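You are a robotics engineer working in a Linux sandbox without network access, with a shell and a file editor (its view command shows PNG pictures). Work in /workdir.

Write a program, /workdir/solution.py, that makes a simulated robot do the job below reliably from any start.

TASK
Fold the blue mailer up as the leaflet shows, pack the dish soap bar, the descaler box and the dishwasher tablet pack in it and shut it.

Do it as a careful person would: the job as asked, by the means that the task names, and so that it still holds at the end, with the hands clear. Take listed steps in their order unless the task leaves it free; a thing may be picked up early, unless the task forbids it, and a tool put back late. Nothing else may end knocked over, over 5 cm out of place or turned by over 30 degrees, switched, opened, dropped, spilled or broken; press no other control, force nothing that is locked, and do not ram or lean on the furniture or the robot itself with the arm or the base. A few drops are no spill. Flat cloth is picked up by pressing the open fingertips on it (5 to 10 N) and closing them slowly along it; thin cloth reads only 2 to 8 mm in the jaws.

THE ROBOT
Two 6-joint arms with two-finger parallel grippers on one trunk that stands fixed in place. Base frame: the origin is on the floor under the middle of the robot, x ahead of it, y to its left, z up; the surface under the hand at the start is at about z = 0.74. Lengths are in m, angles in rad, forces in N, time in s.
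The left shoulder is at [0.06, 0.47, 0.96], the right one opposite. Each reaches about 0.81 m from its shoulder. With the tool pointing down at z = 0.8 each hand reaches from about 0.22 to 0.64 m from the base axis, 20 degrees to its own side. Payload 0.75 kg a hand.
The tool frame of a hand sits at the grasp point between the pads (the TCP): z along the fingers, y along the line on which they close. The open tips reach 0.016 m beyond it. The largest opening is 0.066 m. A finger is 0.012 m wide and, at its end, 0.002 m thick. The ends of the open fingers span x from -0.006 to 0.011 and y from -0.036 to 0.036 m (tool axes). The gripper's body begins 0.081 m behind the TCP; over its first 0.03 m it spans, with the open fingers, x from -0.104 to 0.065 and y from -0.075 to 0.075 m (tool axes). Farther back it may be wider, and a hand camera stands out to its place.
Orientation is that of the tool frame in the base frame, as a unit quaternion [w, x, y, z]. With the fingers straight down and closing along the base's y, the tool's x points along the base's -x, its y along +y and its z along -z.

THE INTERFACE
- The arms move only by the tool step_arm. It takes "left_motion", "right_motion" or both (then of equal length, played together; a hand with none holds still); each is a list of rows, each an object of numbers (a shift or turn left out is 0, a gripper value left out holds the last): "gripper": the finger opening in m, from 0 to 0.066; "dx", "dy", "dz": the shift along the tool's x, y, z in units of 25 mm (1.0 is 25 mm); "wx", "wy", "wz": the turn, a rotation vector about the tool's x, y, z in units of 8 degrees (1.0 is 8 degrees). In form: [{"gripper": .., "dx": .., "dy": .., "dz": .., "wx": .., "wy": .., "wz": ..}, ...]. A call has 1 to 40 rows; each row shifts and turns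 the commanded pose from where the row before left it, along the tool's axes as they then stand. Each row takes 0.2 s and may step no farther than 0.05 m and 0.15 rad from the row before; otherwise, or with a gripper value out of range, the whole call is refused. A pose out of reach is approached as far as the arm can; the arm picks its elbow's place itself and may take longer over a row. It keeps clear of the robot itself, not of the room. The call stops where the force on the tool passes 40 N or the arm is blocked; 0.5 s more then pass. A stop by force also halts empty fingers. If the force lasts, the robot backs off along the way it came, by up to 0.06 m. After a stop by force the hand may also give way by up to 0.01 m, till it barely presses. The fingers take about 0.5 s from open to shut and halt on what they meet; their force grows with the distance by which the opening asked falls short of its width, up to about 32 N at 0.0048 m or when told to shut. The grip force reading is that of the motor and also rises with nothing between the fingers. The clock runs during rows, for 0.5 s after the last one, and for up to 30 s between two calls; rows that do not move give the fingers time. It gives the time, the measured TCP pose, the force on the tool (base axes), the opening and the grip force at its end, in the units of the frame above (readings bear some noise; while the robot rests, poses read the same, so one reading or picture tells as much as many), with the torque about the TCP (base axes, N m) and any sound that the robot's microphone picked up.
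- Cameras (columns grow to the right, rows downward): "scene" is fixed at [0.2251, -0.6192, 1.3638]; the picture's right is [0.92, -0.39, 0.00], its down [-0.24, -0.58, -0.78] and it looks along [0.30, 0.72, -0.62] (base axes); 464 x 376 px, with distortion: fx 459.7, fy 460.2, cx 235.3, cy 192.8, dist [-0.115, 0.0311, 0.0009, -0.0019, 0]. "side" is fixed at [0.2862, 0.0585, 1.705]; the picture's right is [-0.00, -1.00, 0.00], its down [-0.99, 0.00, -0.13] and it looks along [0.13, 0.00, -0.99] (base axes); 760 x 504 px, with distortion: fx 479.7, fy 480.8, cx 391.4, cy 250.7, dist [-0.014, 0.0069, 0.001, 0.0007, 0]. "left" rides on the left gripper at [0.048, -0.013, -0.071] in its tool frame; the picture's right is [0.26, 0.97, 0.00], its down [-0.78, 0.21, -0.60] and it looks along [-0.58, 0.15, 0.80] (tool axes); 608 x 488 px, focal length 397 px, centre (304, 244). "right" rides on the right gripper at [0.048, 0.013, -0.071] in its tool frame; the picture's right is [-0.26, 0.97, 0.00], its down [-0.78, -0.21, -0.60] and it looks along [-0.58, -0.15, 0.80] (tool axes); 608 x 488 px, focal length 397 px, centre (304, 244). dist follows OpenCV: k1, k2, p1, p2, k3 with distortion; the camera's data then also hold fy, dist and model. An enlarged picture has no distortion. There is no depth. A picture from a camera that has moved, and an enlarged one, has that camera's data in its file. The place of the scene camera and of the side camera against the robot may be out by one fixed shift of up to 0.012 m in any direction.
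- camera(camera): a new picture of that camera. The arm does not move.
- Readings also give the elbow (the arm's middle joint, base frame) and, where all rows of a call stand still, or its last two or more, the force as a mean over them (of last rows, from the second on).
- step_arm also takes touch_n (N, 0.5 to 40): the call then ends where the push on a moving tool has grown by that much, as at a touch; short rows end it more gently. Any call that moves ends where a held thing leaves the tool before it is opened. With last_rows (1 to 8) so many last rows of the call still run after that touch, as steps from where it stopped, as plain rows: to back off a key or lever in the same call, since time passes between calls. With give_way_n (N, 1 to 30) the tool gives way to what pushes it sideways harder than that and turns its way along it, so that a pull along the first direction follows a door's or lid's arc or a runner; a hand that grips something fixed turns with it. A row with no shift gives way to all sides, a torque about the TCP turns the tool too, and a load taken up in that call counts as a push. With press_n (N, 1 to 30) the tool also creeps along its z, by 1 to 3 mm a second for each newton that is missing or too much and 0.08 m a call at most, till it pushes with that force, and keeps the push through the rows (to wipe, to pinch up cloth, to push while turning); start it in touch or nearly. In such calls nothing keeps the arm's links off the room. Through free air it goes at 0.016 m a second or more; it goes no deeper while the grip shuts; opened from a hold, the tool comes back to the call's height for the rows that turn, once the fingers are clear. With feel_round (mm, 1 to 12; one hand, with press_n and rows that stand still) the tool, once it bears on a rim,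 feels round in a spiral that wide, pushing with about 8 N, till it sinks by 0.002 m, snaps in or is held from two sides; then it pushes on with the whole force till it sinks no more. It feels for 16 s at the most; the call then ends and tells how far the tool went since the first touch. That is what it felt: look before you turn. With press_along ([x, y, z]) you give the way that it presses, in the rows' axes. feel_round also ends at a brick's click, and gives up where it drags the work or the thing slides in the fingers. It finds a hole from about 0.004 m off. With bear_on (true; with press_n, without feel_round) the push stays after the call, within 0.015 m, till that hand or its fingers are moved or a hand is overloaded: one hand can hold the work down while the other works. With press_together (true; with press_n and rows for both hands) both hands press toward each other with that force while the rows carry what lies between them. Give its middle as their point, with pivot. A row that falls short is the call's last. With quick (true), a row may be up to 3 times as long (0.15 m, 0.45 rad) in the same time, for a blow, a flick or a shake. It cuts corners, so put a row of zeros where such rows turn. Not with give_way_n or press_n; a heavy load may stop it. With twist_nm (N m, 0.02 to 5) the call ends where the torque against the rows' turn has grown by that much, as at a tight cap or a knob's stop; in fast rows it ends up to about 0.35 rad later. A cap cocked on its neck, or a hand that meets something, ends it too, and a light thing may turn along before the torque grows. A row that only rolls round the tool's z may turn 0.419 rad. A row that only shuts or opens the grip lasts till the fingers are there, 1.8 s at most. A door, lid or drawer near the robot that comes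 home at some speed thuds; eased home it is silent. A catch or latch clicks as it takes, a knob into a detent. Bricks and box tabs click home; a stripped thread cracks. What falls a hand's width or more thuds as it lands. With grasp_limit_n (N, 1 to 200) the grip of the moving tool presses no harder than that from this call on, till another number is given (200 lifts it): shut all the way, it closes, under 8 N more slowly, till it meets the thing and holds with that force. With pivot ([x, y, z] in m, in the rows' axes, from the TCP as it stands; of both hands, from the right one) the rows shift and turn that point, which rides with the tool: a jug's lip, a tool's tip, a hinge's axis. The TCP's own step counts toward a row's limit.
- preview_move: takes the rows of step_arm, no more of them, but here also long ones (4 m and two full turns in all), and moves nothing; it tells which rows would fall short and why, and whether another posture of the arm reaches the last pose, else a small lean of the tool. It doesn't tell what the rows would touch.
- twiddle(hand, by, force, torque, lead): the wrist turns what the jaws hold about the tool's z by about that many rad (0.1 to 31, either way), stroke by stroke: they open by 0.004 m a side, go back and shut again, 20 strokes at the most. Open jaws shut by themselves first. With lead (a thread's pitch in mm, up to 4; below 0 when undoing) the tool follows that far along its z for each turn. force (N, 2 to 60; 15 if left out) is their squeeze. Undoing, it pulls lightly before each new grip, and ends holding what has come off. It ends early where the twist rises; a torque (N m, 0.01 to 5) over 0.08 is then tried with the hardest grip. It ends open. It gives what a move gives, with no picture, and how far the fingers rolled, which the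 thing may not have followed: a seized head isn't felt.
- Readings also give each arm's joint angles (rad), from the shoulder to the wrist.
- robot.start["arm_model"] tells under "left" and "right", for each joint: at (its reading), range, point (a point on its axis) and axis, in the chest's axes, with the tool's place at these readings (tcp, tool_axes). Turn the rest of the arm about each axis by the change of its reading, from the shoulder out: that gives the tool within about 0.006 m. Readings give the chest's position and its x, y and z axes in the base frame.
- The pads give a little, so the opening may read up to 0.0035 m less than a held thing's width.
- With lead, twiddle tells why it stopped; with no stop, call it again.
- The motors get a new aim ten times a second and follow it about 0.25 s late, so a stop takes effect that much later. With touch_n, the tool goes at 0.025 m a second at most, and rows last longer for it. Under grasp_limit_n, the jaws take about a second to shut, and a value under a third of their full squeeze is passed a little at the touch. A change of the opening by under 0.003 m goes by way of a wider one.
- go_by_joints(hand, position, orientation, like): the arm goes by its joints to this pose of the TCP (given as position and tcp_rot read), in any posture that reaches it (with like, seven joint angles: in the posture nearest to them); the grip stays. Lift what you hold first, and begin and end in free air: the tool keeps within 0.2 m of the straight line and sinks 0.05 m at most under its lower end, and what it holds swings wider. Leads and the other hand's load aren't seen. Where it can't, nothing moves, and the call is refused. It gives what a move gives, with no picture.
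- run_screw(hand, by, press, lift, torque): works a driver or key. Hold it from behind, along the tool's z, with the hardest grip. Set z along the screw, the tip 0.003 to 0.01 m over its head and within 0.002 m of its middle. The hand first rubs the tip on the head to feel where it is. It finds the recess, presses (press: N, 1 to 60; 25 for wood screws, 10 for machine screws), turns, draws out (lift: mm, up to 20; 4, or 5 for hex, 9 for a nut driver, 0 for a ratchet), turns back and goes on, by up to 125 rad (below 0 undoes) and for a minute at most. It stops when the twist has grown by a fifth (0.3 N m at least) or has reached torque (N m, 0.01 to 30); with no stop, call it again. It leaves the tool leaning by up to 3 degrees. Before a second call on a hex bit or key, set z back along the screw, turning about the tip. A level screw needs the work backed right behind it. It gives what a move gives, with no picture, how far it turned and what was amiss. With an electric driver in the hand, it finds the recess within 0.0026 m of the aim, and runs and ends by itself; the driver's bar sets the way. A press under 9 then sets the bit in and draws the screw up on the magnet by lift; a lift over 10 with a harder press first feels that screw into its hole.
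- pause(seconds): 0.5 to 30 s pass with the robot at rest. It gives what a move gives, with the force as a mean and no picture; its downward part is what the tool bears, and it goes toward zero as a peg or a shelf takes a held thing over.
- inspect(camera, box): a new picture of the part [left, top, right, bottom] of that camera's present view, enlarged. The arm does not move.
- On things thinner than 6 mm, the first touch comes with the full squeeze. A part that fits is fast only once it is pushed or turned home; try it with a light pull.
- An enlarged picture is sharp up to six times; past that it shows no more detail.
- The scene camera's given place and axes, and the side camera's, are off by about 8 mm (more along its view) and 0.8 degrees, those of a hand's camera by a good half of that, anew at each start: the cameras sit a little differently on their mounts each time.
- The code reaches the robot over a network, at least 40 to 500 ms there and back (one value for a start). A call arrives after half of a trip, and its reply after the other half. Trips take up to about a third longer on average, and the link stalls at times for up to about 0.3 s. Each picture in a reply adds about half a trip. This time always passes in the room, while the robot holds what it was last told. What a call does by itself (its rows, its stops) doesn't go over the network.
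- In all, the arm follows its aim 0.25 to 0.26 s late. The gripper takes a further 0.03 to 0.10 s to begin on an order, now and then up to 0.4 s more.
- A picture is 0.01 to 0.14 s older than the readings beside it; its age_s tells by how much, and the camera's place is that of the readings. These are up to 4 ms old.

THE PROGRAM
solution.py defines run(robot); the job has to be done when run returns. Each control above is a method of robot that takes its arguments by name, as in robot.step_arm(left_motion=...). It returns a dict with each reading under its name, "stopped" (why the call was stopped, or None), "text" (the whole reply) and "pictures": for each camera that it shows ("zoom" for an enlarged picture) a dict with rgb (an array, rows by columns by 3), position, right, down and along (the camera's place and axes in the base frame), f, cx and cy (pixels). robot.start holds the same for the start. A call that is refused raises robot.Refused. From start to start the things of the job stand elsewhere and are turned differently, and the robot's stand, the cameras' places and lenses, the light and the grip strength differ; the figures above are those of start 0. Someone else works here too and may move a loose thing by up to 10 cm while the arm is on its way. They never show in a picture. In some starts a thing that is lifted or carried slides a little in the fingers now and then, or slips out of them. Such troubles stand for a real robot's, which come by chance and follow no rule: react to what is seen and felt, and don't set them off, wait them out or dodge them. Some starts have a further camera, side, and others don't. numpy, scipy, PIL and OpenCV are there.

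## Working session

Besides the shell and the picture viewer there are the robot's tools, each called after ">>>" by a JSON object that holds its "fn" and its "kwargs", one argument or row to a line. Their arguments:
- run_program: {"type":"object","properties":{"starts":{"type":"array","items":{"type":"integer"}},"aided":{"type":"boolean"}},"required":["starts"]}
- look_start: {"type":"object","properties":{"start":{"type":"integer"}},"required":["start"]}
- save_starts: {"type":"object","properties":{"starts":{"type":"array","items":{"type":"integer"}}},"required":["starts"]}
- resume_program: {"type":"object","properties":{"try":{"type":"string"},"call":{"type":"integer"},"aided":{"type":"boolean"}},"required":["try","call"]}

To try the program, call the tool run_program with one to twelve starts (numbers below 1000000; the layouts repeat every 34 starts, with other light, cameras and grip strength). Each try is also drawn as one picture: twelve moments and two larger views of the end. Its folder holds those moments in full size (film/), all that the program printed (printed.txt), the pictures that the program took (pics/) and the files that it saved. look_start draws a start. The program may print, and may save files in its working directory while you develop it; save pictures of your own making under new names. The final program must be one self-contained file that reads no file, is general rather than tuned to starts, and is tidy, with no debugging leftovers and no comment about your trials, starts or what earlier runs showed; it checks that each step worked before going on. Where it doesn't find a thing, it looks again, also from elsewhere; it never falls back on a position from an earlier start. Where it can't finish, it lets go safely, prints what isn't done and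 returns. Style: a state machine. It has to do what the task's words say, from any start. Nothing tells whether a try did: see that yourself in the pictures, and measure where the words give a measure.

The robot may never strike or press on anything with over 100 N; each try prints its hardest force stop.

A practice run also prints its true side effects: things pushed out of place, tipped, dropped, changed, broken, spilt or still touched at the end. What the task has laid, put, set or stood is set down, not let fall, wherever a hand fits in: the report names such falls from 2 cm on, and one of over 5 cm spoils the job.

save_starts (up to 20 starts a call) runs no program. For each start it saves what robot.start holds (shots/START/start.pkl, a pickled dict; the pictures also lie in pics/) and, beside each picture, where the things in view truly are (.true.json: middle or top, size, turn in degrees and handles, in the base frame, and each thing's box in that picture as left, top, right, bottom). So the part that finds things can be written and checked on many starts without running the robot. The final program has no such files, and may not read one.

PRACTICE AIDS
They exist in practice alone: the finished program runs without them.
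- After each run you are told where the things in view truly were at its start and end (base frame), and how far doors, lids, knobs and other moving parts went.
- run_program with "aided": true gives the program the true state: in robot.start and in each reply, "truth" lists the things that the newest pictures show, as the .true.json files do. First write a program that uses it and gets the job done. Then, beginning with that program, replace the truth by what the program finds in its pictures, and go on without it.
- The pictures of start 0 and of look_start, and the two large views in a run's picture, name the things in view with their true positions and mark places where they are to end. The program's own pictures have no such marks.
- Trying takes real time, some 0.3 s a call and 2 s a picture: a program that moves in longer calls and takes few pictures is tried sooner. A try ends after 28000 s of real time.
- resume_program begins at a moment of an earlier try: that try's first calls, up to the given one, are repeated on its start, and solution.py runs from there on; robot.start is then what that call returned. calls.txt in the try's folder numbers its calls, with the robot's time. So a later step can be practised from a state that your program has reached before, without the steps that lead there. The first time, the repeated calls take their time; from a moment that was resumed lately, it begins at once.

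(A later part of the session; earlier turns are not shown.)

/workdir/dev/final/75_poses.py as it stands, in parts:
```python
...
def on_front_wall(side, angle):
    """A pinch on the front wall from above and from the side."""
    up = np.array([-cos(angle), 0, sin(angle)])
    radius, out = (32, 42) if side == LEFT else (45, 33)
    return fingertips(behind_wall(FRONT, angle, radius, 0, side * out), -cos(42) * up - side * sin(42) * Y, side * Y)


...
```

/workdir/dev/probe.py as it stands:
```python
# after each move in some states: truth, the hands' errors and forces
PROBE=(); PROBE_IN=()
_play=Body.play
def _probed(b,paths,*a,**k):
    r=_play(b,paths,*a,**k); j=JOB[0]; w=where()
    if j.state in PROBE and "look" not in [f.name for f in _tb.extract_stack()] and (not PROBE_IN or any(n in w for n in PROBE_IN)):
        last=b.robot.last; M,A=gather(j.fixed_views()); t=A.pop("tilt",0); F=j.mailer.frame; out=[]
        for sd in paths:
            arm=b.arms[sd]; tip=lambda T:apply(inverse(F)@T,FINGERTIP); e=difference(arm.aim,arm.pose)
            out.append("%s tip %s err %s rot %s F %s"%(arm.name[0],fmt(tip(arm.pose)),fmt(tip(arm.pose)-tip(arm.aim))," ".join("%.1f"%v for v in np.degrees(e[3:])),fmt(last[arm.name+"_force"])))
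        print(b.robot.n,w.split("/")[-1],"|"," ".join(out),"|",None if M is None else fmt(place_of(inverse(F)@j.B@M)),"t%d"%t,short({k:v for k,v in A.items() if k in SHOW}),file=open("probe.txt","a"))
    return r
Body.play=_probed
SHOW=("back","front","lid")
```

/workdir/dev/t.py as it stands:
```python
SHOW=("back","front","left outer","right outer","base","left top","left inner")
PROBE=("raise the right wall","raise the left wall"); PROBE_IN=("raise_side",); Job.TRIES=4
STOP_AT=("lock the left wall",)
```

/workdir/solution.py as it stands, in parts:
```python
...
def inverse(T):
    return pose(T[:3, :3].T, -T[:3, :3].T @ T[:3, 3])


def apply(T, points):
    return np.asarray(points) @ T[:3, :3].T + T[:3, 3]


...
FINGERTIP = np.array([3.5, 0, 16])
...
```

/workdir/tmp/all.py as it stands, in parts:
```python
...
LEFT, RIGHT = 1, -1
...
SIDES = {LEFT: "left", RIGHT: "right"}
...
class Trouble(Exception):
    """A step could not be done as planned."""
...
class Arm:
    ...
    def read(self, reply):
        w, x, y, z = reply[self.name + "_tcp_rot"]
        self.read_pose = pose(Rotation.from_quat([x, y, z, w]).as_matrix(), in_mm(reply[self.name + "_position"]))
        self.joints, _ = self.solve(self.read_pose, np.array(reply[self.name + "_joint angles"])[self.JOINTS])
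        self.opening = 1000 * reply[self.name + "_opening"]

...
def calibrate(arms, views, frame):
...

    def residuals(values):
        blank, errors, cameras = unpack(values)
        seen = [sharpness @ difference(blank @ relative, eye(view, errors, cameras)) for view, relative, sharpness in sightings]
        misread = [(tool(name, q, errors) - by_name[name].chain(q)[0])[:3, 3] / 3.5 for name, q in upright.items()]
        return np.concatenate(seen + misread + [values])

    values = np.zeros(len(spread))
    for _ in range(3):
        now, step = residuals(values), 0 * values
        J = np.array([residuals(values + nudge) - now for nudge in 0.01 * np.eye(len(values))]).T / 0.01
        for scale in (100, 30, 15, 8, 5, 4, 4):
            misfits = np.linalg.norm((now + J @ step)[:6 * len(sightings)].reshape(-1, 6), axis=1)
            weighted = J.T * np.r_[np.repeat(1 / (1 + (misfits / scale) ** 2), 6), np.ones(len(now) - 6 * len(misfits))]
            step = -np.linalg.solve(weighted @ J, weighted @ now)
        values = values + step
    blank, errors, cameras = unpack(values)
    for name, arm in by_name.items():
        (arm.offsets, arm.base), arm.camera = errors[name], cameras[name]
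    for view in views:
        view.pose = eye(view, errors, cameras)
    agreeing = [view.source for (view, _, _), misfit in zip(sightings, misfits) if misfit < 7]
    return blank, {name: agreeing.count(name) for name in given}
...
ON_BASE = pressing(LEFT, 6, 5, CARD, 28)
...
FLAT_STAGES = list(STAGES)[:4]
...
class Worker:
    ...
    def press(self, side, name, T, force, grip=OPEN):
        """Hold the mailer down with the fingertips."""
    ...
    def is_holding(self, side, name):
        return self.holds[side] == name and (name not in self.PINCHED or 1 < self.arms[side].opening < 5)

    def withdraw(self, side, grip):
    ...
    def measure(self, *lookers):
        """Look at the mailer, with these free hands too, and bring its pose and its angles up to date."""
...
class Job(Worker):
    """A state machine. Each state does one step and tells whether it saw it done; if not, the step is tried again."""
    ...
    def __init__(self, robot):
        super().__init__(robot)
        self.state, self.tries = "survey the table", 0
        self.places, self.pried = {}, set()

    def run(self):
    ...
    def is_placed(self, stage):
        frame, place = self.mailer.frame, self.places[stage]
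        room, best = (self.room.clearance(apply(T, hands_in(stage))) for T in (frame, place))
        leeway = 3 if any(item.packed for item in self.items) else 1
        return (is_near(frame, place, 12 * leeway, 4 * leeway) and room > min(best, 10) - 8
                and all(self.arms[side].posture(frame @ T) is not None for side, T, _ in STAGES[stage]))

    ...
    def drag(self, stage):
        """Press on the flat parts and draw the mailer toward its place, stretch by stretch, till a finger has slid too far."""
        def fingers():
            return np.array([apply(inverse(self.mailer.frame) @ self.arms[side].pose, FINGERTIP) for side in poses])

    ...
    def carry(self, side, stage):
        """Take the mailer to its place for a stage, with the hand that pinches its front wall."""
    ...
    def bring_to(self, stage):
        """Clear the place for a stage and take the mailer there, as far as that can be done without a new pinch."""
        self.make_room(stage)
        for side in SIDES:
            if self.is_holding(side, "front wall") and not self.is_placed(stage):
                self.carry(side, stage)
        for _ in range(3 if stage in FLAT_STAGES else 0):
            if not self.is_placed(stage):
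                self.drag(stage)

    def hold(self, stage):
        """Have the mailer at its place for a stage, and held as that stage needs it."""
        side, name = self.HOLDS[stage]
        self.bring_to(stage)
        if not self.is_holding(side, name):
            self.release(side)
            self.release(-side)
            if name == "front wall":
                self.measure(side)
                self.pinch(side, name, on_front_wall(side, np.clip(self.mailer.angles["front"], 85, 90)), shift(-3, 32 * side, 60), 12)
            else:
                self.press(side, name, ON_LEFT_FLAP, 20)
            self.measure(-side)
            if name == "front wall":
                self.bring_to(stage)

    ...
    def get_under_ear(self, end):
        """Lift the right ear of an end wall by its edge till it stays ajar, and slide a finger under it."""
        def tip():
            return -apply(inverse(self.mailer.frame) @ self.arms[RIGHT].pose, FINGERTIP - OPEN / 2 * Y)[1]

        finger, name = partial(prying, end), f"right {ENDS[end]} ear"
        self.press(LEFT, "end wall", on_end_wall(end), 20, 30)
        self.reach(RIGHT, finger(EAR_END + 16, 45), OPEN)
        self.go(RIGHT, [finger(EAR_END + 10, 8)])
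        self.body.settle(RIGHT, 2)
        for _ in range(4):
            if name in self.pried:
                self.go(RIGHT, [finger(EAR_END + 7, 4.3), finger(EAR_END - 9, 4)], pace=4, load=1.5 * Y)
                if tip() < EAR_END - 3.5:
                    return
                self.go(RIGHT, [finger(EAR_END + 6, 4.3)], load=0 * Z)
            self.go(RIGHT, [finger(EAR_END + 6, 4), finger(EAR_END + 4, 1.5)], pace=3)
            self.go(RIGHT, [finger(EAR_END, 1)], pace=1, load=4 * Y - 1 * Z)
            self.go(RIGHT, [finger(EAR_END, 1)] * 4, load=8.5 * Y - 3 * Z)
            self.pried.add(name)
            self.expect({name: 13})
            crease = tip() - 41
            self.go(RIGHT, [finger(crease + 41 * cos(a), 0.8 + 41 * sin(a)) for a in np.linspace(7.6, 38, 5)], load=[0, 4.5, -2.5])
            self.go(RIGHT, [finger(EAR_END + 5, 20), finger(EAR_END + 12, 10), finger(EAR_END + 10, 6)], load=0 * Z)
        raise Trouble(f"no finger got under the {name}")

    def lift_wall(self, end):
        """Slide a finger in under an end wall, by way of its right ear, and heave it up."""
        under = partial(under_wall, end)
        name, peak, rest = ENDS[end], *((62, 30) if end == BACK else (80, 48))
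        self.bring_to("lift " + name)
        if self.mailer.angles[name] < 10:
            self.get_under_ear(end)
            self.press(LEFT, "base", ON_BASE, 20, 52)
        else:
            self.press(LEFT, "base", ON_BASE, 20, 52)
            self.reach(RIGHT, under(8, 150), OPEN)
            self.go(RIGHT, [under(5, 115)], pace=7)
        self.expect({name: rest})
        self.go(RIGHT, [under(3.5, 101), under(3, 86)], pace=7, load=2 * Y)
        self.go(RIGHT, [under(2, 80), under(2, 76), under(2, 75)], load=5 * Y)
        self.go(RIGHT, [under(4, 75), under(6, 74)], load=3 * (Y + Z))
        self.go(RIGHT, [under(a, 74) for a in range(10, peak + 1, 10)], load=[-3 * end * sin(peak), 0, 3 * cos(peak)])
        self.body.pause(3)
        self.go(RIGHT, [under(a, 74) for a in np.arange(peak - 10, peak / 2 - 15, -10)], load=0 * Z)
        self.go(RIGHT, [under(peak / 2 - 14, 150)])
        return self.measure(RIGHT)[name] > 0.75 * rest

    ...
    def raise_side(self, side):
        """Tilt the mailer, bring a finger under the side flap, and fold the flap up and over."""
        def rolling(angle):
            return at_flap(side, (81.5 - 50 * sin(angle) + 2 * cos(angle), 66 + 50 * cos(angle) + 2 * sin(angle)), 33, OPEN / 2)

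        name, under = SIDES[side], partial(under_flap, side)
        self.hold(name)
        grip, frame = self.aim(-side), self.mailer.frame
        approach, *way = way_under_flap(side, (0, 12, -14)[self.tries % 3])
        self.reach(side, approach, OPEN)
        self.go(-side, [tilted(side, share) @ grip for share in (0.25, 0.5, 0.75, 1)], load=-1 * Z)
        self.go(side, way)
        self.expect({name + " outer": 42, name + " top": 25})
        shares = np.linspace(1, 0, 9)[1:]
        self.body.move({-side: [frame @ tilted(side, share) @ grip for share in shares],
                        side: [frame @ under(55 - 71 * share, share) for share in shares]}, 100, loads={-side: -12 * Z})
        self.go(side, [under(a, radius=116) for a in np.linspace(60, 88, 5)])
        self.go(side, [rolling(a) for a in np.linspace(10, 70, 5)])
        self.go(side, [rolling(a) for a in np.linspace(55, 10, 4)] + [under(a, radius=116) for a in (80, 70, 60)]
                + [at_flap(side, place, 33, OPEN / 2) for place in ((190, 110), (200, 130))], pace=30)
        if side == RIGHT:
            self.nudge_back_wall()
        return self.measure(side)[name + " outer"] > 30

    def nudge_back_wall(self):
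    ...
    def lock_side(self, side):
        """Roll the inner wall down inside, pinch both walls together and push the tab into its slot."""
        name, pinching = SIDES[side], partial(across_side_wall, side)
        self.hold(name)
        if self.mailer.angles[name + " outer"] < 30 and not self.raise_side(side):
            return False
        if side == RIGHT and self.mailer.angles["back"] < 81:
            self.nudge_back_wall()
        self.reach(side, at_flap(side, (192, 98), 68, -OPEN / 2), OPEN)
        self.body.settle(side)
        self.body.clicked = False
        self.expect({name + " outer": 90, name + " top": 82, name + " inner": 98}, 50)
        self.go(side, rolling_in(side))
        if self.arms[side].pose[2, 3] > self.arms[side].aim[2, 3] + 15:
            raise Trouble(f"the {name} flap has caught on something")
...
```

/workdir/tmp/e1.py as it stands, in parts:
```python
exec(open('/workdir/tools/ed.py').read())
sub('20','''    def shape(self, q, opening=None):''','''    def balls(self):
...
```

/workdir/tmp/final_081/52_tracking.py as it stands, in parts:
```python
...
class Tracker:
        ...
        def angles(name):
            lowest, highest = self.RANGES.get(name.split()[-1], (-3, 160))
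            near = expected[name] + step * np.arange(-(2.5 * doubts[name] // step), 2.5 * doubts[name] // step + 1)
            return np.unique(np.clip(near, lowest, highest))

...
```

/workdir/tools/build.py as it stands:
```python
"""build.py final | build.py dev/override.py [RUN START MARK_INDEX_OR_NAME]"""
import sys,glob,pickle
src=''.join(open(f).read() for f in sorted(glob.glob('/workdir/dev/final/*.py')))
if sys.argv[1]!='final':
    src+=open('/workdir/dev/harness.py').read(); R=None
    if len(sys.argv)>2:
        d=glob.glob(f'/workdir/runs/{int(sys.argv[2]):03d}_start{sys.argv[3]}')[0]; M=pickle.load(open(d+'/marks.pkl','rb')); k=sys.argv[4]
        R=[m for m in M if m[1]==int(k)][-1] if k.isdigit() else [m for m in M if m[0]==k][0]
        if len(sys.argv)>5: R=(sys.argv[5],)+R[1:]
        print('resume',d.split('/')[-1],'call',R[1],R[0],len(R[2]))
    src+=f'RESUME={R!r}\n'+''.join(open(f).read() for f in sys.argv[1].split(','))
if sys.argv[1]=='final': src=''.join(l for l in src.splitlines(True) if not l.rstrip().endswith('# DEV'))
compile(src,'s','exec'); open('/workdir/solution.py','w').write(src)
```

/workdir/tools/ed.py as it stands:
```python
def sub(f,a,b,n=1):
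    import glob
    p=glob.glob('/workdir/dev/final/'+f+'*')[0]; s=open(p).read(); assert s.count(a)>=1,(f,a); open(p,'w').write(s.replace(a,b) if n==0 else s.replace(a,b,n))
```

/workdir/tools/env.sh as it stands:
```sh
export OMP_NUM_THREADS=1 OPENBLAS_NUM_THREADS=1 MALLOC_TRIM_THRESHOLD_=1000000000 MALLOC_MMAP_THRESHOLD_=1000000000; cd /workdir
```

```bash
cd /workdir && cut -c1-200 runs/084_start232/probe.txt | grep -v carry; cat runs/084_start232/states.txt | cut -c1-200
```

```text
550 raise_side:1949 | l tip -7 210 173 err -1 0 0 rot -0.0 -0.2 -0.5 F 3 -2 -2 | -1 -0 -1 t1 ba85 fr88 ro90
553 raise_side:1950 | r tip -49 -52 64 err -2 -1 -3 rot -0.7 -0.0 0.2 F 0 0 2 | -2 -23 -2 t1 ba85 fr87 ro90
556 raise_side:1951 | l tip -6 164 76 err -0 -0 -2 rot -0.0 0.1 -0.1 F -1 2 2 | -2 -23 -2 t1 ba85 fr87 ro90
559 raise_side:1954 | r tip -39 -35 59 err 9 -3 12 rot 0.7 -1.8 0.4 F -4 -10 24 l tip -7 133 121 err -1 1 -1 rot -0.4 0.3 0.3 F -1 2 1 | 5 -7 -1 t0 ba85 fr91 ro90
562 raise_side:1956 | l tip -6 71 146 err 0 -1 1 rot -0.1 0.3 0.1 F -3 3 1 | 5 -7 -1 t0 ba85 fr91 ro90
565 raise_side:1957 | l tip -6 16 112 err 0 -1 -0 rot 0.0 -0.2 0.3 F -1 2 2 | 5 -6 -1 t0 ba85 fr91 ro90
568 raise_side:1958 | l tip -5 183 155 err 1 1 -2 rot -0.0 0.1 0.5 F 1 -2 -3 | 6 -6 -1 t0 ba85 fr91 ro90
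595 raise_side:1949 | l tip -6 209 172 err -0 -1 -1 rot 0.0 0.1 -0.3 F 3 -2 -2 | -0 1 -0 t2 ba85 fr91 ro90
598 raise_side:1950 | r tip -50 -60 64 err 0 2 1 rot 0.3 -0.3 0.2 F -1 2 4 | -4 -24 2 t7 ba85 fr91 ro90
601 raise_side:1951 | l tip -4 171 65 err 2 3 -2 rot -0.0 0.3 0.5 F -2 3 3 | -4 -27 2 t6 ba85 fr91 ro90
604 raise_side:1954 | r tip -42 -46 57 err 8 -2 10 rot 0.6 -1.6 0.4 F -3 -7 22 l tip -5 133 120 err 1 1 -1 rot -0.3 0.2 0.3 F -1 1 -0 | -0 -15 3 t0 ba85 fr91 ro90
607 raise_side:1956 | l tip -7 70 143 err -1 -1 -2 rot -0.4 0.2 0.2 F -3 3 1 | -0 -15 3 t0 ba85 fr91 ro90
610 raise_side:1957 | l tip -6 17 110 err -0 -1 -2 rot -0.1 -0.4 -0.0 F -1 3 1 | -0 -15 3 t1 fr91 ro90
613 raise_side:1958 | l tip -5 183 155 err 1 1 -3 rot -0.3 0.2 0.2 F 2 -2 -1 | -0 -14 3 t1 ba85 fr91 ro90
622 raise_side:1949 | l tip -7 209 171 err -1 -0 -1 rot -0.3 0.2 0.0 F 2 -2 -2 | -0 0 -1 t2 ba85 fr91 ro90
625 raise_side:1950 | r tip -54 -47 66 err -2 -0 -2 rot -0.4 0.4 0.4 F 2 2 2 | -8 -13 -2 t9 ba85 fr91 ro90
628 raise_side:1951 | l tip -7 159 91 err -1 0 -0 rot 0.2 0.2 -0.2 F -2 2 1 | -8 -13 -2 t9 ba85 fr91 ro90
631 raise_side:1954 | r tip -50 -28 53 err 3 -1 7 rot -0.1 -1.3 1.2 F -3 -6 18 l tip -7 133 120 err -1 1 -1 rot 0.2 -0.1 0.0 F -2 2 0 | -3 -2 -1 t3 ba85 fr91 ro90
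634 raise_side:1956 | l tip -6 73 146 err -0 1 1 rot -0.2 0.0 0.2 F -2 2 1 | -3 -2 -1 t3 ba85 fr91 ro90
637 raise_side:1957 | l tip -4 18 114 err 2 1 1 rot -0.1 -0.4 0.2 F -0 3 3 | -3 -1 -1 t3 ba85 fr91 ro90
640 raise_side:1958 | l tip -6 181 157 err -0 -1 -1 rot 0.1 0.0 0.1 F 3 -2 -2 | -3 -1 -1 t3 ba85 fr91 ro90
649 raise_side:1949 | l tip -7 210 172 err -1 0 -1 rot 0.3 -0.2 -0.2 F 3 -1 -2 | -0 -1 -1 t4 ba85 fr91 ro90
652 raise_side:1950 | r tip -51 -47 64 err -1 0 -4 rot -0.5 0.3 0.1 F 0 1 0 | -5 -12 -2 t11 ba85 fr91 ro90
655 raise_side:1951 | l tip -5 165 77 err 1 1 -1 rot -0.1 -0.1 0.1 F -1 1 2 | -5 -12 -2 t11 ba85 fr91 ro90
658 raise_side:1954 | r tip -47 -33 52 err 3 -5 6 rot -0.1 -1.2 1.0 F -5 -9 20 l tip -2 135 119 err 4 3 -3 rot -0.1 0.1 0.4 F -2 4 2 | 0 -7 -2 t0 ba85 fr88 li10 lo41 lt11 ro90
661 raise_side:1956 | l tip -4 72 145 err 2 1 -0 rot -0.2 0.2 0.2 F -2 3 1 | 0 -7 -2 t0 ba85 fr88 li7 lt8 ro90
664 raise_side:1957 | l tip -4 17 115 err 2 -1 3 rot -0.5 0.1 0.3 F -1 3 4 | 0 -7 -2 t0 fr88 li14 lt54 ro90
667 raise_side:1958 | l tip -4 184 157 err 2 2 -1 rot -0.2 0.2 0.4 F 2 -2 -2 | 0 -6 -2 t0 ba85 fr88 ro90
raise left wall #547      FAILED 378 -103 2 t1 ba85 fr91 lbe85 lfe75 rbe89 rfe89 ri98 ro90 rt82
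raise left wall #574      FAILED 377 -101 2 t2 ba85 fr91 lbe85 lfe75 rbe89 rfe89 ri98 ro90 rt82
raise left wall #619      FAILED 374 -101 2 t3 ba85 fr91 lbe85 lfe75 rbe89 rfe89 ri98 ro90 rt82
raise left wall #646      ok 375 -105 2  ba85 fr88 lfe83 rbe89 rfe89 ri97 ro90 rt82
lock left wall #673 
```

```bash
cd /workdir && . tools/env.sh && grep -n "def on_front_wall" -A8 dev/final/75_poses.py && python3 tools/build.py final && cp solution.py tmp/cur.py && cp tmp/solution_081.py solution.py && python3 - <<'EOF'
import pickle,glob,sys
sys.path.insert(0,'tmp')
from cur import *
from collections import defaultdict
D=defaultdict(list)
for f in sorted(glob.glob('runs/07[5-9]_*/log.pkl')+glob.glob('runs/08[0-3]*/log.pkl')):
    for e in pickle.load(open(f,'rb')):
        if e['kind']=='track':
            for side,h in e['holds'].items():
                if h=='front wall':
                    s=apply(inverse(e['result'][0])@e['arms'][side]['pose'],FINGERTIP)-apply(on_front_wall(side,87),FINGERTIP)
                    D[(side,e['state'])].append(s)
                    if abs(s[1])>12 or s[2]>5: print(f.split('/')[1],e['state'],side,np.round(s))
for k,v in D.items(): v=np.array(v); print(k,len(v),np.round(v.min(0)),np.round(v.max(0)))
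EOF
```

```text
65:def on_front_wall(side, angle):
66-    """A pinch on the front wall from above and from the side."""
67-    up = np.array([-cos(angle), 0, sin(angle)])
68-    radius, out = (32, 42) if side == LEFT else (45, 33)
69-    return fingertips(behind_wall(FRONT, angle, radius, 0, side * out), -cos(42) * up - side * sin(42) * Y, side * Y)
70-
71-
72-def behind_ear(side, end, angle):
73-    """A shut hand just outside an ear that is folded by an angle."""
083_start232 raise the left wall -1 [ 4.  4. 12.]
083_start232 raise the left wall -1 [ 2.  4. 12.]
083_start232 raise the left wall -1 [ 1.  5. 11.]
083_start232 lock the left wall -1 [ 0.  5. 11.]
083_start232 set the box down -1 [-1.  5. 10.]
(1, 'fold the right ears in') 128 [-2. -3. -2.] [2. 1. 1.]
(1, 'raise the right wall') 44 [-9. -7. -2.] [2. 1. 1.]
(1, 'lock the right wall') 48 [-13. -10.  -2.] [1. 1. 0.]
(1, 'fold the left ears in') 40 [-11.  -9.  -2.] [2. 1. 0.]
(-1, 'fold the left ears in') 88 [-3. -1. -3.] [2. 2. 3.]
(-1, 'raise the left wall') 46 [-2. -1. -3.] [ 4.  5. 12.]
(-1, 'lock the left wall') 46 [-2. -1. -3.] [ 3.  5. 11.]
(-1, 'set the box down') 12 [-3. -0. -3.] [ 2.  5. 10.]
(-1, 'pack the descaler box') 2 [-1.  1. -0.] [-1.  2. -0.]
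(-1, 'pack the soap bar') 4 [-1.  0. -1.] [-0.  1. -0.]
```

```bash
cd /workdir && . tools/env.sh && python3 - <<'EOF'
exec(open('/workdir/tools/ed.py').read())
sub('80','''        return self.holds[side] == name and (name not in self.PINCHED or 1 < self.arms[side].opening < 5)
''','''        """Whether a hand still holds a panel. The front wall must not have slid in the fingers."""
        arm = self.arms[side]
        if self.holds[side] != name or name in self.PINCHED and not 1 < arm.opening < 5:
            return False
        slide = apply(inverse(self.mailer.frame) @ arm.pose, FINGERTIP) - apply(on_front_wall(side, 87), FINGERTIP)
        return name != "front wall" or abs(slide[1]) < 15 and slide[2] < 5
''')
sub('90','''        for side in SIDES:
            if self.is_holding(side, "front wall") and not self.is_placed(stage):
                self.carry(side, stage)
        for _ in range(3 if stage in FLAT_STAGES else 0):
            if not self.is_placed(stage):
                self.drag(stage)
''','''        for _ in range(3):
            for side in SIDES:
                if self.is_holding(side, "front wall") and not self.is_placed(stage):
                    self.carry(side, stage)
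            if stage in FLAT_STAGES and not self.is_placed(stage):
                self.drag(stage)
''')
sub('90','''            if name == "front wall":
                self.bring_to(stage)
''','''            if name == "front wall":
                self.bring_to(stage)
            if not self.is_holding(side, name):
                raise Trouble("the mailer has slid in the fingers")
''')
sub('90','''        return self.measure(side)[name + " outer"] > 30
''','''        if self.measure(side)[name + " outer"] < 30:
            raise Trouble(f"the {name} flap has not come up")
        return True
''')
sub('90','''        if self.mailer.angles[name + " outer"] < 30 and not self.raise_side(side):
            return False
''','''        if self.mailer.angles[name + " outer"] < 30:
            self.raise_side(side)
''')
sub('90','''        self.places, self.pried = {}, set()
''','''        self.places = {}
''')
sub('90','''            if name in self.pried:
''','''            if self.mailer.angles[name] > 4:
''')
sub('90','''            self.pried.add(name)
''','')
sub('90','''            self.get_under_ear(end)
            self.press(LEFT, "base", ON_BASE, 20, 52)
''','''            self.get_under_ear(end)
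            self.press(LEFT, "base", ON_BASE, 20, 52)
            if self.mailer.angles[f"right {name} ear"] < 4:
                raise Trouble(f"the finger has passed over the right {name} ear")
''')
EOF
cat dev/final/52_tracking.py | sed -n 1,140p | grep -n "doubt" | head -20
```

```text
64:    def swing(self, mailer, names, expected, doubts, step):
68:            near = expected[name] + step * np.arange(-(2.5 * doubts[name] // step), 2.5 * doubts[name] // step + 1)
78:    def refine(self, mailer, doubts):
81:        spread = np.r_[15, 15, 8, [doubts[name] for name in NAMES], [0.8] * 3 * len(self.views)]
118:    def fit(self, mailer, before, doubts):
120:        expected, doubtful = mailer.angles, [name for name in NAMES if doubts[name] >= 10]
122:        if doubtful:
123:            chosen = MOVED_BY[EDGE_PANEL][:, [NAMES.index(name) for name in doubtful]].any(1)
124:            shapes = [mailer.changed(**{name: before[name] + share * (expected[name] - before[name]) for name in doubtful})
127:            mailer = self.refine(self.slide(mailer, (4, 2)), doubts)
128:        if "lid" in doubtful and "tuck" in doubtful:
129:            mailer = self.swing(mailer, ["lid", "tuck"], expected, doubts, 12)
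130:        for name in doubtful:
131:            mailer = self.swing(mailer, [name], expected, doubts, 4)
132:        return self.refine(mailer, {name: min(doubt, 6) for name, doubt in doubts.items()})
```

```bash
cd /workdir && . tools/env.sh && python3 tools/build.py dev/aid.py,dev/probe.py,dev/t.py 83 232 547
```

```text
resume 083_start232 call 547 raise the left wall 154069
```

>>> {"fn": "resume_program", "kwargs": {
  "try": "083_start232",
  "call": 547,
  "aided": true
}}

```text
start 232: the program ran to its end; ended at 971 s after 98 calls; force stops 0; side effects: parcel front is still touched; picture: runs/085_start232/film.png
truly, at the start (base frame, m): blue mailer middle [0.416, -0.161, 0.741], turned -92.0 degrees; dish soap bar middle [0.324, 0.159, 0.749], turned -132.0 degrees; blue mailer inside top [0.42, -0.161, 0.743], turned -92.0 degrees; descaler box middle [0.515, 0.147, 0.748], turned 40.0 degrees; dishwasher tablet pack middle [0.559, -0.353, 0.748], turned 127.0 degrees; blue mailer left inner wall middle [0.423, 0.022, 0.741], turned to -0.0 degrees (shut 90.0, open 0.0); blue mailer left wall top middle [0.422, -0.011, 0.741], turned to -0.0 degrees (shut 90.0, open 0.0); blue mailer left front ear middle [0.344, -0.059, 0.741], turned to -0.0 degrees (shut 90.0, open 0.0); blue mailer left outer wall middle [0.42, -0.046, 0.741], turned to -0.0 degrees (shut 90.0, open 0.0); vent tube middle [0.422, 0.275, 0.8], turned -90.0 degrees; blue mailer right wall top middle [0.41, -0.311, 0.741], turned to -0.0 degrees (shut 90.0, open 0.0); blue mailer left back ear middle [0.495, -0.065, 0.741], turned to 0.0 degrees (shut 90.0, open 0.0); blue mailer right inner wall middle [0.409, -0.345, 0.741], turned to -0.0 degrees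 (shut 90.0, open 0.0); blue mailer right outer wall middle [0.411, -0.276, 0.741], turned to -0.0 degrees (shut 90.0, open 0.0); blue mailer right front ear middle [0.337, -0.258, 0.741], turned to -0.0 degrees (shut 90.0, open 0.0); blue mailer front wall middle [0.339, -0.158, 0.741], turned to 0.0 degrees (shut 90.0, open 0.0)
truly, at the end (base frame, m): blue mailer middle [0.369, -0.1, 0.742], turned -88.0 degrees; dish soap bar middle [0.286, 0.375, 0.749], turned 90.0 degrees; blue mailer inside top [0.373, -0.1, 0.743], turned -88.0 degrees; descaler box middle [0.32, 0.273, 0.748], turned 60.0 degrees; dishwasher tablet pack middle [0.559, -0.353, 0.748], turned 127.0 degrees; blue mailer front wall middle [0.322, -0.102, 0.773], turned to 88.2 degrees (shut 90.0, open 0.0); blue mailer right front ear middle [0.345, -0.181, 0.772], turned to 89.3 degrees (shut 90.0, open 0.0); blue mailer right wall top middle [0.371, -0.18, 0.805], turned to 82.0 degrees (shut 90.0, open 0.0); blue mailer right inner wall middle [0.371, -0.177, 0.775], turned to 97.3 degrees (shut 90.0, open 0.0); blue mailer right outer wall middle [0.371, -0.184, 0.773], turned to 89.6 degrees (shut 90.0, open 0.0); blue mailer right back ear middle [0.4, -0.179, 0.773], turned to 89.3 degrees (shut 90.0, open 0.0); blue mailer back wall middle [0.417, -0.099, 0.773], turned to 84.6 degrees (shut 90.0, open 0.0); blue mailer lid middle [0.424, -0.098, 0.848], turned to 0.2 degrees (shut 90.0, open 0.0); blue mailer right lid wing middle [0.427, -0.193, 0.847], turned to 0.1 degrees (shut 90.0, open 0.0); blue mailer left inner wall middle [0.364, 0.037, 0.823], turned to 1.4 degrees (shut 90.0, open 0.0); blue mailer left front ear middle [0.339, -0.019, 0.772], turned to 83.2 degrees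 (shut 90.0, open 0.0)
truly, parts that move: blue mailer left inner wall turns from 90 (shut) to 0 (open) degrees: -0 at the start, -0 to 13.2 on the way, 1.4 at the end; blue mailer left wall top turns from 90 (shut) to 0 (open) degrees: -0 at the start, -0 to 60.2 on the way, 28.8 at the end; blue mailer left front ear turns from 90 (shut) to 0 (open) degrees: -0 at the start, -0 to 83.3 on the way, 83.2 at the end; blue mailer left outer wall turns from 90 (shut) to 0 (open) degrees: -0 at the start, -0 to 90.4 on the way, 90.4 at the end; blue mailer right wall top turns from 90 (shut) to 0 (open) degrees: -0 at the start, -0 to 82 on the way, 82 at the end; blue mailer left back ear turns from 90 (shut) to 0 (open) degrees: 0 at the start, 0 to 84.9 on the way, 84.8 at the end; blue mailer right inner wall turns from 90 (shut) to 0 (open) degrees: -0 at the start, -0 to 97.8 on the way, 97.3 at the end; blue mailer right outer wall turns from 90 (shut) to 0 (open) degrees: -0 at the start, -0 to 89.6 on the way, 89.6 at the end
raise the left wall: the left flap has not come up
FAILED raise the left wall 587
calls 645 time 970.4 MB 151
```

```bash
cd /workdir && cut -c1-200 runs/085_start232/probe.txt | grep raise_side: | sed -n '2p;3p;4p;9p;10p;11p'; cat runs/085_start232/states.txt | cut -c1-200; cat dev/final/70_body.py
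```

```text
553 raise_side:1958 | r tip -49 -52 64 err -2 -1 -2 rot -0.5 0.2 0.2 F 0 0 1 | -1 -21 -2 t1 ba85 fr88 ro90
556 raise_side:1959 | l tip -5 164 77 err 1 0 -1 rot -0.1 0.1 -0.3 F -0 2 2 | -2 -22 -2 t1 ba85 fr88 ro90
559 raise_side:1962 | r tip -39 -35 59 err 8 -3 12 rot 0.8 -1.4 0.3 F -4 -10 25 l tip -6 133 122 err 0 0 0 rot -0.3 -0.1 0.1 F -1 3 1 | 6 -6 -1 t0 ba85 fr91 ro90
624 raise_side:1958 | r tip -51 -48 66 err -1 -0 -2 rot -0.5 0.1 0.4 F 0 0 1 | -7 -3 1 t18 ba85 fr90 ro90
627 raise_side:1959 | l tip -8 169 66 err -2 1 -1 rot 0.1 0.5 0.1 F -2 2 2 | -7 -4 0 t18 ba85 fr90 ro90
630 raise_side:1962 | r tip -54 -32 45 err -3 -4 -1 rot -1.1 -0.6 1.7 F -4 -4 11 l tip -4 135 119 err 2 3 -2 rot 0.1 -0.0 0.3 F -1 4 2 | -7 1 0 t0 ba85 fr88 li7 lo47 lt8 ro90
raise left wall #547      FAILED 376 -102 0  ba85 fr90 rbe89 ri98 ro90 rt82
raise left wall #587      ok 369 -100 2  ba85 fr88 lbe85 lfe83 lt29 rbe89 rfe89 ri97 ro90 rt82
lock left wall #645 
# ---------------------------------------------------------------- moving and looking

class Body:
    """Both arms and the cameras."""

    def __init__(self, robot):
        self.robot = robot
        self.arms = {side: Arm(robot.start, side) for side in SIDES}
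        self.fixed = {name: View(picture, name) for name, picture in robot.start["pictures"].items()
                      if name not in SIDES.values()}
        self.fixed_poses = {name: view.pose for name, view in self.fixed.items()}
        self.clicked = False

    def call(self, control, **arguments):
        try:
            return self.take(getattr(self.robot, control)(**arguments))
        except self.robot.Refused as refusal:
            for arm in self.arms.values():
                arm.forget_orders()
            raise Trouble(f"{control} was refused: {refusal}") from None

    def take(self, reply):
        for arm in self.arms.values():
            arm.read(reply)
        self.clicked |= "click" in str(reply.get("heard"))
        return reply

    def pause(self, seconds):
        self.call("pause", seconds=seconds)

    def play(self, paths, grips=None, loads=None, gradual=False, pace=30, swing=0.11, resumed=False, **options):
        """Run joint paths ({side: path}) together, changing grips (at once or gradually) and loads on the way."""
        paths = {side: self.arms[side].subdivided(path, pace, swing) for side, path in paths.items()}
        loads = {side: np.array((loads or {}).get(side, arm.load), float) for side, arm in self.arms.items()}
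        count = max(max(len(path), int(np.linalg.norm(loads[side] - self.arms[side].load) / 5) + 1)
                    for side, path in paths.items())
        motions = {}
        for side, path in paths.items():
            arm = self.arms[side]
            rows = motions[arm.name + "_motion"] = arm.rows(path + [path[-1]] * (count - len(path)), loads[side])
            if side in (grips or {}):
                end = grips[side]
                for row, opening in zip(rows, np.linspace(arm.grip, end, len(path) + 1)[1:] if gradual else [end]):
                    if opening == end or min(abs(opening - arm.grip), abs(opening - end)) > 3.2:
                        arm.grip, row["gripper"] = opening, float(opening) / 1000
        for first in range(0, count, 40):
            reply = self.call("step_arm", **{name: rows[first:first + 40] for name, rows in motions.items()}, **options)
            for arm in self.arms.values():
                arm.anchored &= f"{arm.name} hand out of reach" not in reply["text"]
            if reply["stopped"]:
                rest = {}
                for side, arm in self.arms.items():
                    path = paths.get(side, [arm.goal])
                    rest[side] = path[int(np.argmin([np.linalg.norm(q - arm.joints) for q in path])):]
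                    arm.forget_orders()
                if resumed or "held thing" not in reply["stopped"] or any(len(arm.held) for arm in self.arms.values()):
                    raise Trouble(reply["stopped"].split(" (the readings")[0])
                return self.play(rest, grips, loads, gradual, pace, swing, True, **options)

    def move(self, targets, pace=20, **how):
        """Move tools ({side: poses}) in straight lines through the poses."""
        paths = {}
        for side, poses in targets.items():
            arm = self.arms[side]
            paths[side] = arm.trace([T for A, B in zip([arm.aim] + poses, poses) for T in line(A, B, pace)])
        self.play(paths, **how)

    def settle(self, side, times=1):
        """Bring a free hand nearer to its aim."""
        arm = self.arms[side]
        for _ in range(times):
            if np.linalg.norm(difference(arm.pose, arm.aim)[:3]) > 1:
                error = arm.goal - arm.joints
                arm.learn()
                arm.drift = np.where(np.abs(error) > 0.001, np.sign(error), 0)
                self.play({side: [arm.goal]})

    def true_up(self, side, may_anchor):
        """After a free move, take up the error that is left: as the arm's own, or as one of its order."""
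        arm = self.arms[side]
        arm.anchored &= is_near(arm.pose, arm.aim, 9, 2.5)
        if arm.anchored:
            arm.learn()
        elif may_anchor:
            self.anchor(side)
            arm.learn()
        else:
            arm.order = arm.order + arm.joints - arm.goal
            self.play({side: [arm.goal]})

    def anchor(self, side):
        """Give a free arm its aim afresh, so that the rows that follow start from a known order."""
        arm = self.arms[side]
        T = arm.chain(arm.order)[0]
        x, y, z, w = Rotation.from_matrix(T[:3, :3]).as_quat().tolist()
        self.call("go_by_joints", hand=arm.name, position=(T[:3, 3] / 1000 + TABLE_TOP).tolist(),
                  orientation=[w, x, y, z], like=np.insert(arm.order, 2, 0).tolist())
        arm.anchored = True

    def hand_view(self, side):
        arm = self.arms[side]
        view = View(self.robot.camera(camera=arm.name)["pictures"][arm.name], arm.name, arm.joints)
        view.pose = arm.pose @ arm.camera
        return view

    def fixed_view(self, name, around=None, radius=0):
        """A picture of a fixed camera: all of it, or enlarged round a point."""
        if around is None:
            view = View(self.robot.camera(camera=name)["pictures"][name], name)
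        else:
            whole = self.fixed[name]
            middle, depth = whole.project(np.asarray(around, float))
            half = np.minimum(whole.size / whole.size[1] * radius * whole.focal / depth, whole.size / 2)
            middle = np.clip(middle, half, whole.size - half)
            box = np.int32(np.r_[middle - half, middle + half]).tolist()
            view = View(self.robot.inspect(camera=name, box=box)["pictures"]["zoom"], name)
        view.pose = self.fixed_poses[name]
        return view
```

```bash
cd /workdir && . tools/env.sh && cat > dev/t.py <<'EOF'
SHOW=("back","front","left outer","right outer","base","left top","left inner")
PROBE=(); PROBE_IN=(); Job.TRIES=4
EOF
timeout 550 python3 tools/mock.py 3 7 28 2>&1 | tail -12 | cut -c1-200; python3 tools/build.py dev/aid.py,dev/probe.py,dev/t.py
```

```text
    [ 365 -120    0] [335 -70   0] [ 365 -120    0] [365 -80   0] [345 -40   0] [ 365 -120    0] [425 -50 -10] cal 26 calls 447 pics 294 t 1313 cpu 30
start 7 [ 298. -124.   -1.] front 200 right -495 rack 255.0
   park lay the  15 descaler left [600. 180.  30.]
   park lay the  15 dishwash right [ 465. -360.    0.]
   park lay the  35 dish soa left [255. 180. 120.]
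    [ 415 -100   10] [335 -80 -10] [395 -70   0] [395 -70   0] [365 -20   0] [395 -70   0] [415 -30 -10] cal 26 calls 430 pics 289 t 1261 cpu 23
     raise the left wall raise_side q5 9
start 28 [ 416. -161.   -2.] front 240 right -490 rack 245.0
   park lay the  15 descaler left [300. 255.  60.]
   park lay the  15 dishwash right [ 555. -360.   30.]
   park lay the  15 dish soa left [330. 360. -60.]
    [ 375 -100    0] [335 -70   0] [ 375 -100    0] [375 -60   0] [365 -20   0] [ 375 -100    0] [415 -60 -10] cal 28 calls 438 pics 293 t 1295 cpu 24
```

>>> {"fn": "run_program", "kwargs": {
  "starts": [238,239,240,241,242,243,244,246,247,248,249,250],
  "aided": true
}}

```text
start 238: the program ran to its end; ended at 1184 s after 720 calls; force stops 0; side effects: none; picture: runs/086_start238/film.png
truly, at the start (base frame, m): blue mailer middle [0.348, -0.039, 0.741], turned -71.0 degrees; dish soap bar middle [0.389, 0.256, 0.749], turned -152.0 degrees; blue mailer inside top [0.352, -0.038, 0.743], turned -71.0 degrees; descaler box middle [0.56, 0.254, 0.748], turned -131.0 degrees; dishwasher tablet pack middle [0.512, -0.218, 0.748], turned -144.0 degrees; blue mailer left inner wall middle [0.287, 0.134, 0.741], turned to -0.0 degrees (shut 90.0, open 0.0); blue mailer right front ear middle [0.31, -0.158, 0.741], turned to -0.0 degrees (shut 90.0, open 0.0); blue mailer left wall top middle [0.298, 0.102, 0.741], turned to -0.0 degrees (shut 90.0, open 0.0); blue mailer right outer wall middle [0.386, -0.148, 0.741], turned to -0.0 degrees (shut 90.0, open 0.0); blue mailer left outer wall middle [0.31, 0.069, 0.741], turned to -0.0 degrees (shut 90.0, open 0.0); blue mailer front wall middle [0.275, -0.065, 0.741], turned to 0.0 degrees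 (shut 90.0, open 0.0); blue mailer right wall top middle [0.397, -0.181, 0.741], turned to -0.0 degrees (shut 90.0, open 0.0); blue mailer left back ear middle [0.386, 0.08, 0.741], turned to 0.0 degrees (shut 90.0, open 0.0); vent tube middle [0.422, 0.375, 0.8], turned -90.0 degrees; blue mailer right inner wall middle [0.408, -0.213, 0.741], turned to -0.0 degrees (shut 90.0, open 0.0); blue mailer right back ear middle [0.452, -0.109, 0.741], turned to 0.0 degrees (shut 90.0, open 0.0)
truly, at the end (base frame, m): blue mailer middle [0.369, -0.029, 0.741], turned -87.0 degrees; dish soap bar middle [0.374, -0.028, 0.769], turned -177.0 degrees; blue mailer inside top [0.373, -0.029, 0.743], turned -87.0 degrees; descaler box middle [0.372, -0.001, 0.751], turned -179.0 degrees; dishwasher tablet pack middle [0.372, -0.053, 0.751], turned -174.0 degrees; vent tube middle [0.422, 0.375, 0.8], turned -90.0 degrees; vent tube middle [0.492, 0.375, 0.8], turned -90.0 degrees; vent tube middle [0.562, 0.375, 0.8], turned -90.0 degrees; bottle teat middle [0.402, 0.465, 0.758], turned -90.0 degrees; blue mailer right wall top middle [0.374, -0.109, 0.805], turned to 84.5 degrees (shut 90.0, open 0.0); bottle teat middle [0.487, 0.465, 0.758], turned -90.0 degrees; blue mailer right outer wall middle [0.374, -0.112, 0.773], turned to 89.6 degrees (shut 90.0, open 0.0); blue mailer right front ear middle [0.346, -0.11, 0.772], turned to 89.3 degrees (shut 90.0, open 0.0); blue mailer right inner wall middle [0.373, -0.105, 0.775], turned to 94.8 degrees (shut 90.0, open 0.0); blue mailer right lid wing middle [0.375, -0.097, 0.78], turned to 99.1 degrees (shut 90.0, open 0.0); blue mailer right back ear middle [0.399, -0.107, 0.771], turned to 89.4 degrees (shut 90.0,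 open 0.0)
truly, parts that move: blue mailer left inner wall turns from 90 (shut) to 0 (open) degrees: -0 at the start, -0 to 108.9 on the way, 96 at the end; blue mailer right front ear turns from 90 (shut) to 0 (open) degrees: -0 at the start, -48.8 to 139.2 on the way, 89.3 at the end; blue mailer left wall top turns from 90 (shut) to 0 (open) degrees: -0 at the start, -0 to 99 on the way, 83.3 at the end; blue mailer right outer wall turns from 90 (shut) to 0 (open) degrees: -0 at the start, -0.1 to 90.4 on the way, 89.6 at the end; blue mailer left outer wall turns from 90 (shut) to 0 (open) degrees: -0 at the start, -0.2 to 90.4 on the way, 89.6 at the end; blue mailer front wall turns from 90 (shut) to 0 (open) degrees: 0 at the start, 0 to 155 on the way, 86.6 at the end; blue mailer right wall top turns from 90 (shut) to 0 (open) degrees: -0 at the start, -0 to 99.1 on the way, 84.5 at the end; blue mailer left back ear turns from 90 (shut) to 0 (open) degrees: 0 at the start, -44.6 to 151 on the way, 89.4 at the end
calls 720 time 1184.3 MB 325

start 239: the program ran to its end; ended at 1416 s after 825 calls; force stops 0; side effects: none; picture: runs/086_start239/film.png
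truly, at the start (base frame, m): blue mailer middle [0.297, 0.082, 0.741], turned -118.0 degrees; dish soap bar middle [0.368, 0.366, 0.749], turned 89.0 degrees; blue mailer inside top [0.3, 0.081, 0.743], turned -118.0 degrees; descaler box middle [0.473, 0.339, 0.748], turned -22.0 degrees; dishwasher tablet pack middle [0.28, -0.183, 0.748], turned 65.0 degrees; vent tube middle [0.392, 0.475, 0.8], turned -90.0 degrees; vent tube middle [0.462, 0.475, 0.8], turned -90.0 degrees; vent tube middle [0.322, 0.475, 0.8], turned -90.0 degrees; bottle teat middle [0.387, 0.565, 0.758], turned -90.0 degrees; bottle teat middle [0.472, 0.565, 0.758], turned -90.0 degrees; blue mailer right back ear middle [0.317, -0.041, 0.741], turned to 0.0 degrees (shut 90.0, open 0.0); blue mailer right lid wing middle [0.387, -0.072, 0.741], turned to 0.0 degrees (shut 90.0, open 0.0); bottle teat middle [0.302, 0.565, 0.758], turned -90.0 degrees; blue mailer back wall middle [0.365, 0.046, 0.741], turned to -0.0 degrees (shut 90.0, open 0.0); blue mailer lid middle [0.432, 0.011, 0.741], turned to -0.0 degrees (shut 90.0, open 0.0); blue mailer right outer wall middle [0.243, -0.019, 0.741], turned to -0.0 degrees (shut 90.0, open 0.0)
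truly, at the end (base frame, m): blue mailer middle [0.372, -0.028, 0.741], turned -87.0 degrees; dish soap bar middle [0.37, -0.028, 0.769], turned 3.0 degrees; blue mailer inside top [0.376, -0.028, 0.743], turned -87.0 degrees; descaler box middle [0.371, 0.01, 0.751], turned -178.0 degrees; dishwasher tablet pack middle [0.375, -0.049, 0.751], turned -177.0 degrees; vent tube middle [0.392, 0.475, 0.8], turned -90.0 degrees; vent tube middle [0.322, 0.475, 0.8], turned -90.0 degrees; vent tube middle [0.462, 0.475, 0.8], turned -90.0 degrees; blue mailer right wall top middle [0.377, -0.108, 0.805], turned to 82.7 degrees (shut 90.0, open 0.0); blue mailer right outer wall middle [0.377, -0.111, 0.773], turned to 89.6 degrees (shut 90.0, open 0.0); blue mailer right front ear middle [0.345, -0.11, 0.775], turned to 89.3 degrees (shut 90.0, open 0.0); blue mailer right inner wall middle [0.376, -0.104, 0.775], turned to 96.6 degrees (shut 90.0, open 0.0); blue mailer right lid wing middle [0.378, -0.096, 0.78], turned to 99.4 degrees (shut 90.0, open 0.0); blue mailer right back ear middle [0.402, -0.106, 0.771], turned to 89.4 degrees (shut 90.0, open 0.0); blue mailer left wall top middle [0.368, 0.052, 0.805], turned to 80.6 degrees (shut 90.0, open 0.0); bottle teat middle [0.387, 0.565, 0.758], turned -90.0 degrees
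truly, parts that move: blue mailer right back ear turns from 90 (shut) to 0 (open) degrees: 0 at the start, -45.6 to 139.2 on the way, 89.4 at the end; blue mailer right lid wing turns from 90 (shut) to 0 (open) degrees: 0 at the start, -0.2 to 172 on the way, 99.4 at the end; blue mailer back wall turns from 90 (shut) to 0 (open) degrees: -0 at the start, -0 to 154.1 on the way, 91.2 at the end; blue mailer lid turns from 90 (shut) to 0 (open) degrees: -0 at the start, -0.6 to 91.8 on the way, 91.6 at the end; blue mailer right outer wall turns from 90 (shut) to 0 (open) degrees: -0 at the start, -0.1 to 90.4 on the way, 89.6 at the end; blue mailer left outer wall turns from 90 (shut) to 0 (open) degrees: -0 at the start, -0.2 to 90.3 on the way, 89.6 at the end; blue mailer left front ear turns from 90 (shut) to 0 (open) degrees: -0 at the start, -45.1 to 141.6 on the way, 89.3 at the end; blue mailer front wall turns from 90 (shut) to 0 (open) degrees: 0 at the start, 0 to 153.8 on the way, 78.5 at the end
calls 825 time 1415.6 MB 324

start 240: the program ran to its end; ended at 1130 s after 735 calls; force stops 0; side effects: none; picture: runs/086_start240/film.png
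truly, at the start (base frame, m): blue mailer middle [0.39, 0.039, 0.741], turned -123.0 degrees; dish soap bar middle [0.313, 0.362, 0.749], turned -170.0 degrees; blue mailer inside top [0.394, 0.037, 0.743], turned -123.0 degrees; descaler box middle [0.43, 0.323, 0.748], turned -21.0 degrees; dishwasher tablet pack middle [0.287, -0.225, 0.748], turned 25.0 degrees; vent tube middle [0.442, 0.475, 0.8], turned -90.0 degrees; vent tube middle [0.372, 0.475, 0.8], turned -90.0 degrees; vent tube middle [0.512, 0.475, 0.8], turned -90.0 degrees; bottle teat middle [0.437, 0.565, 0.758], turned -90.0 degrees; bottle teat middle [0.522, 0.565, 0.758], turned -90.0 degrees; bottle teat middle [0.352, 0.565, 0.758], turned -90.0 degrees; blue mailer right front ear middle [0.273, -0.004, 0.741], turned to -0.0 degrees (shut 90.0, open 0.0); blue mailer right outer wall middle [0.328, -0.058, 0.741], turned to -0.0 degrees (shut 90.0, open 0.0); blue mailer right wall top middle [0.309, -0.087, 0.741], turned to -0.0 degrees (shut 90.0, open 0.0); blue mailer left inner wall middle [0.49, 0.194, 0.741], turned to -0.0 degrees (shut 90.0, open 0.0); blue mailer right inner wall middle [0.291, -0.115, 0.741], turned to -0.0 degrees (shut 90.0, open 0.0)
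truly, at the end (base frame, m): blue mailer middle [0.373, -0.023, 0.741], turned -90.0 degrees; dish soap bar middle [0.377, -0.021, 0.769], turned 180.0 degrees; blue mailer inside top [0.377, -0.023, 0.743], turned -90.0 degrees; descaler box middle [0.377, 0.012, 0.751], turned -179.0 degrees; dishwasher tablet pack middle [0.378, -0.048, 0.751], turned 180.0 degrees; vent tube middle [0.372, 0.475, 0.8], turned -90.0 degrees; vent tube middle [0.442, 0.475, 0.8], turned -90.0 degrees; vent tube middle [0.512, 0.475, 0.8], turned -90.0 degrees; blue mailer right wall top middle [0.373, -0.103, 0.805], turned to 83.2 degrees (shut 90.0, open 0.0); blue mailer right outer wall middle [0.373, -0.106, 0.773], turned to 89.6 degrees (shut 90.0, open 0.0); blue mailer right inner wall middle [0.373, -0.099, 0.775], turned to 96.1 degrees (shut 90.0, open 0.0); blue mailer right front ear middle [0.345, -0.103, 0.773], turned to 89.3 degrees (shut 90.0, open 0.0); blue mailer right back ear middle [0.398, -0.103, 0.771], turned to 89.4 degrees (shut 90.0, open 0.0); blue mailer right lid wing middle [0.375, -0.091, 0.78], turned to 98.9 degrees (shut 90.0, open 0.0); blue mailer left wall top middle [0.373, 0.058, 0.805], turned to 82.1 degrees (shut 90.0, open 0.0); bottle teat middle [0.437, 0.565, 0.758], turned -90.0 degrees
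truly, parts that move: blue mailer right front ear turns from 90 (shut) to 0 (open) degrees: -0 at the start, -43.7 to 143.8 on the way, 89.3 at the end; blue mailer right outer wall turns from 90 (shut) to 0 (open) degrees: -0 at the start, -0.1 to 90.4 on the way, 89.6 at the end; blue mailer right wall top turns from 90 (shut) to 0 (open) degrees: -0 at the start, -0 to 98.8 on the way, 83.2 at the end; blue mailer left inner wall turns from 90 (shut) to 0 (open) degrees: -0 at the start, -0 to 111.3 on the way, 97.2 at the end; blue mailer right inner wall turns from 90 (shut) to 0 (open) degrees: -0 at the start, -0 to 113.2 on the way, 96.1 at the end; blue mailer front wall turns from 90 (shut) to 0 (open) degrees: 0 at the start, 0 to 153.5 on the way, 85.6 at the end; blue mailer left front ear turns from 90 (shut) to 0 (open) degrees: -0 at the start, -43.7 to 138.6 on the way, 89.3 at the end; blue mailer left outer wall turns from 90 (shut) to 0 (open) degrees: -0 at the start, -0.2 to 90.3 on the way, 89.6 at the end
calls 735 time 1129.5 MB 324

start 241: the program ran to its end; ended at 1269 s after 888 calls; force stops 0; side effects: none; picture: runs/086_start241/film.png
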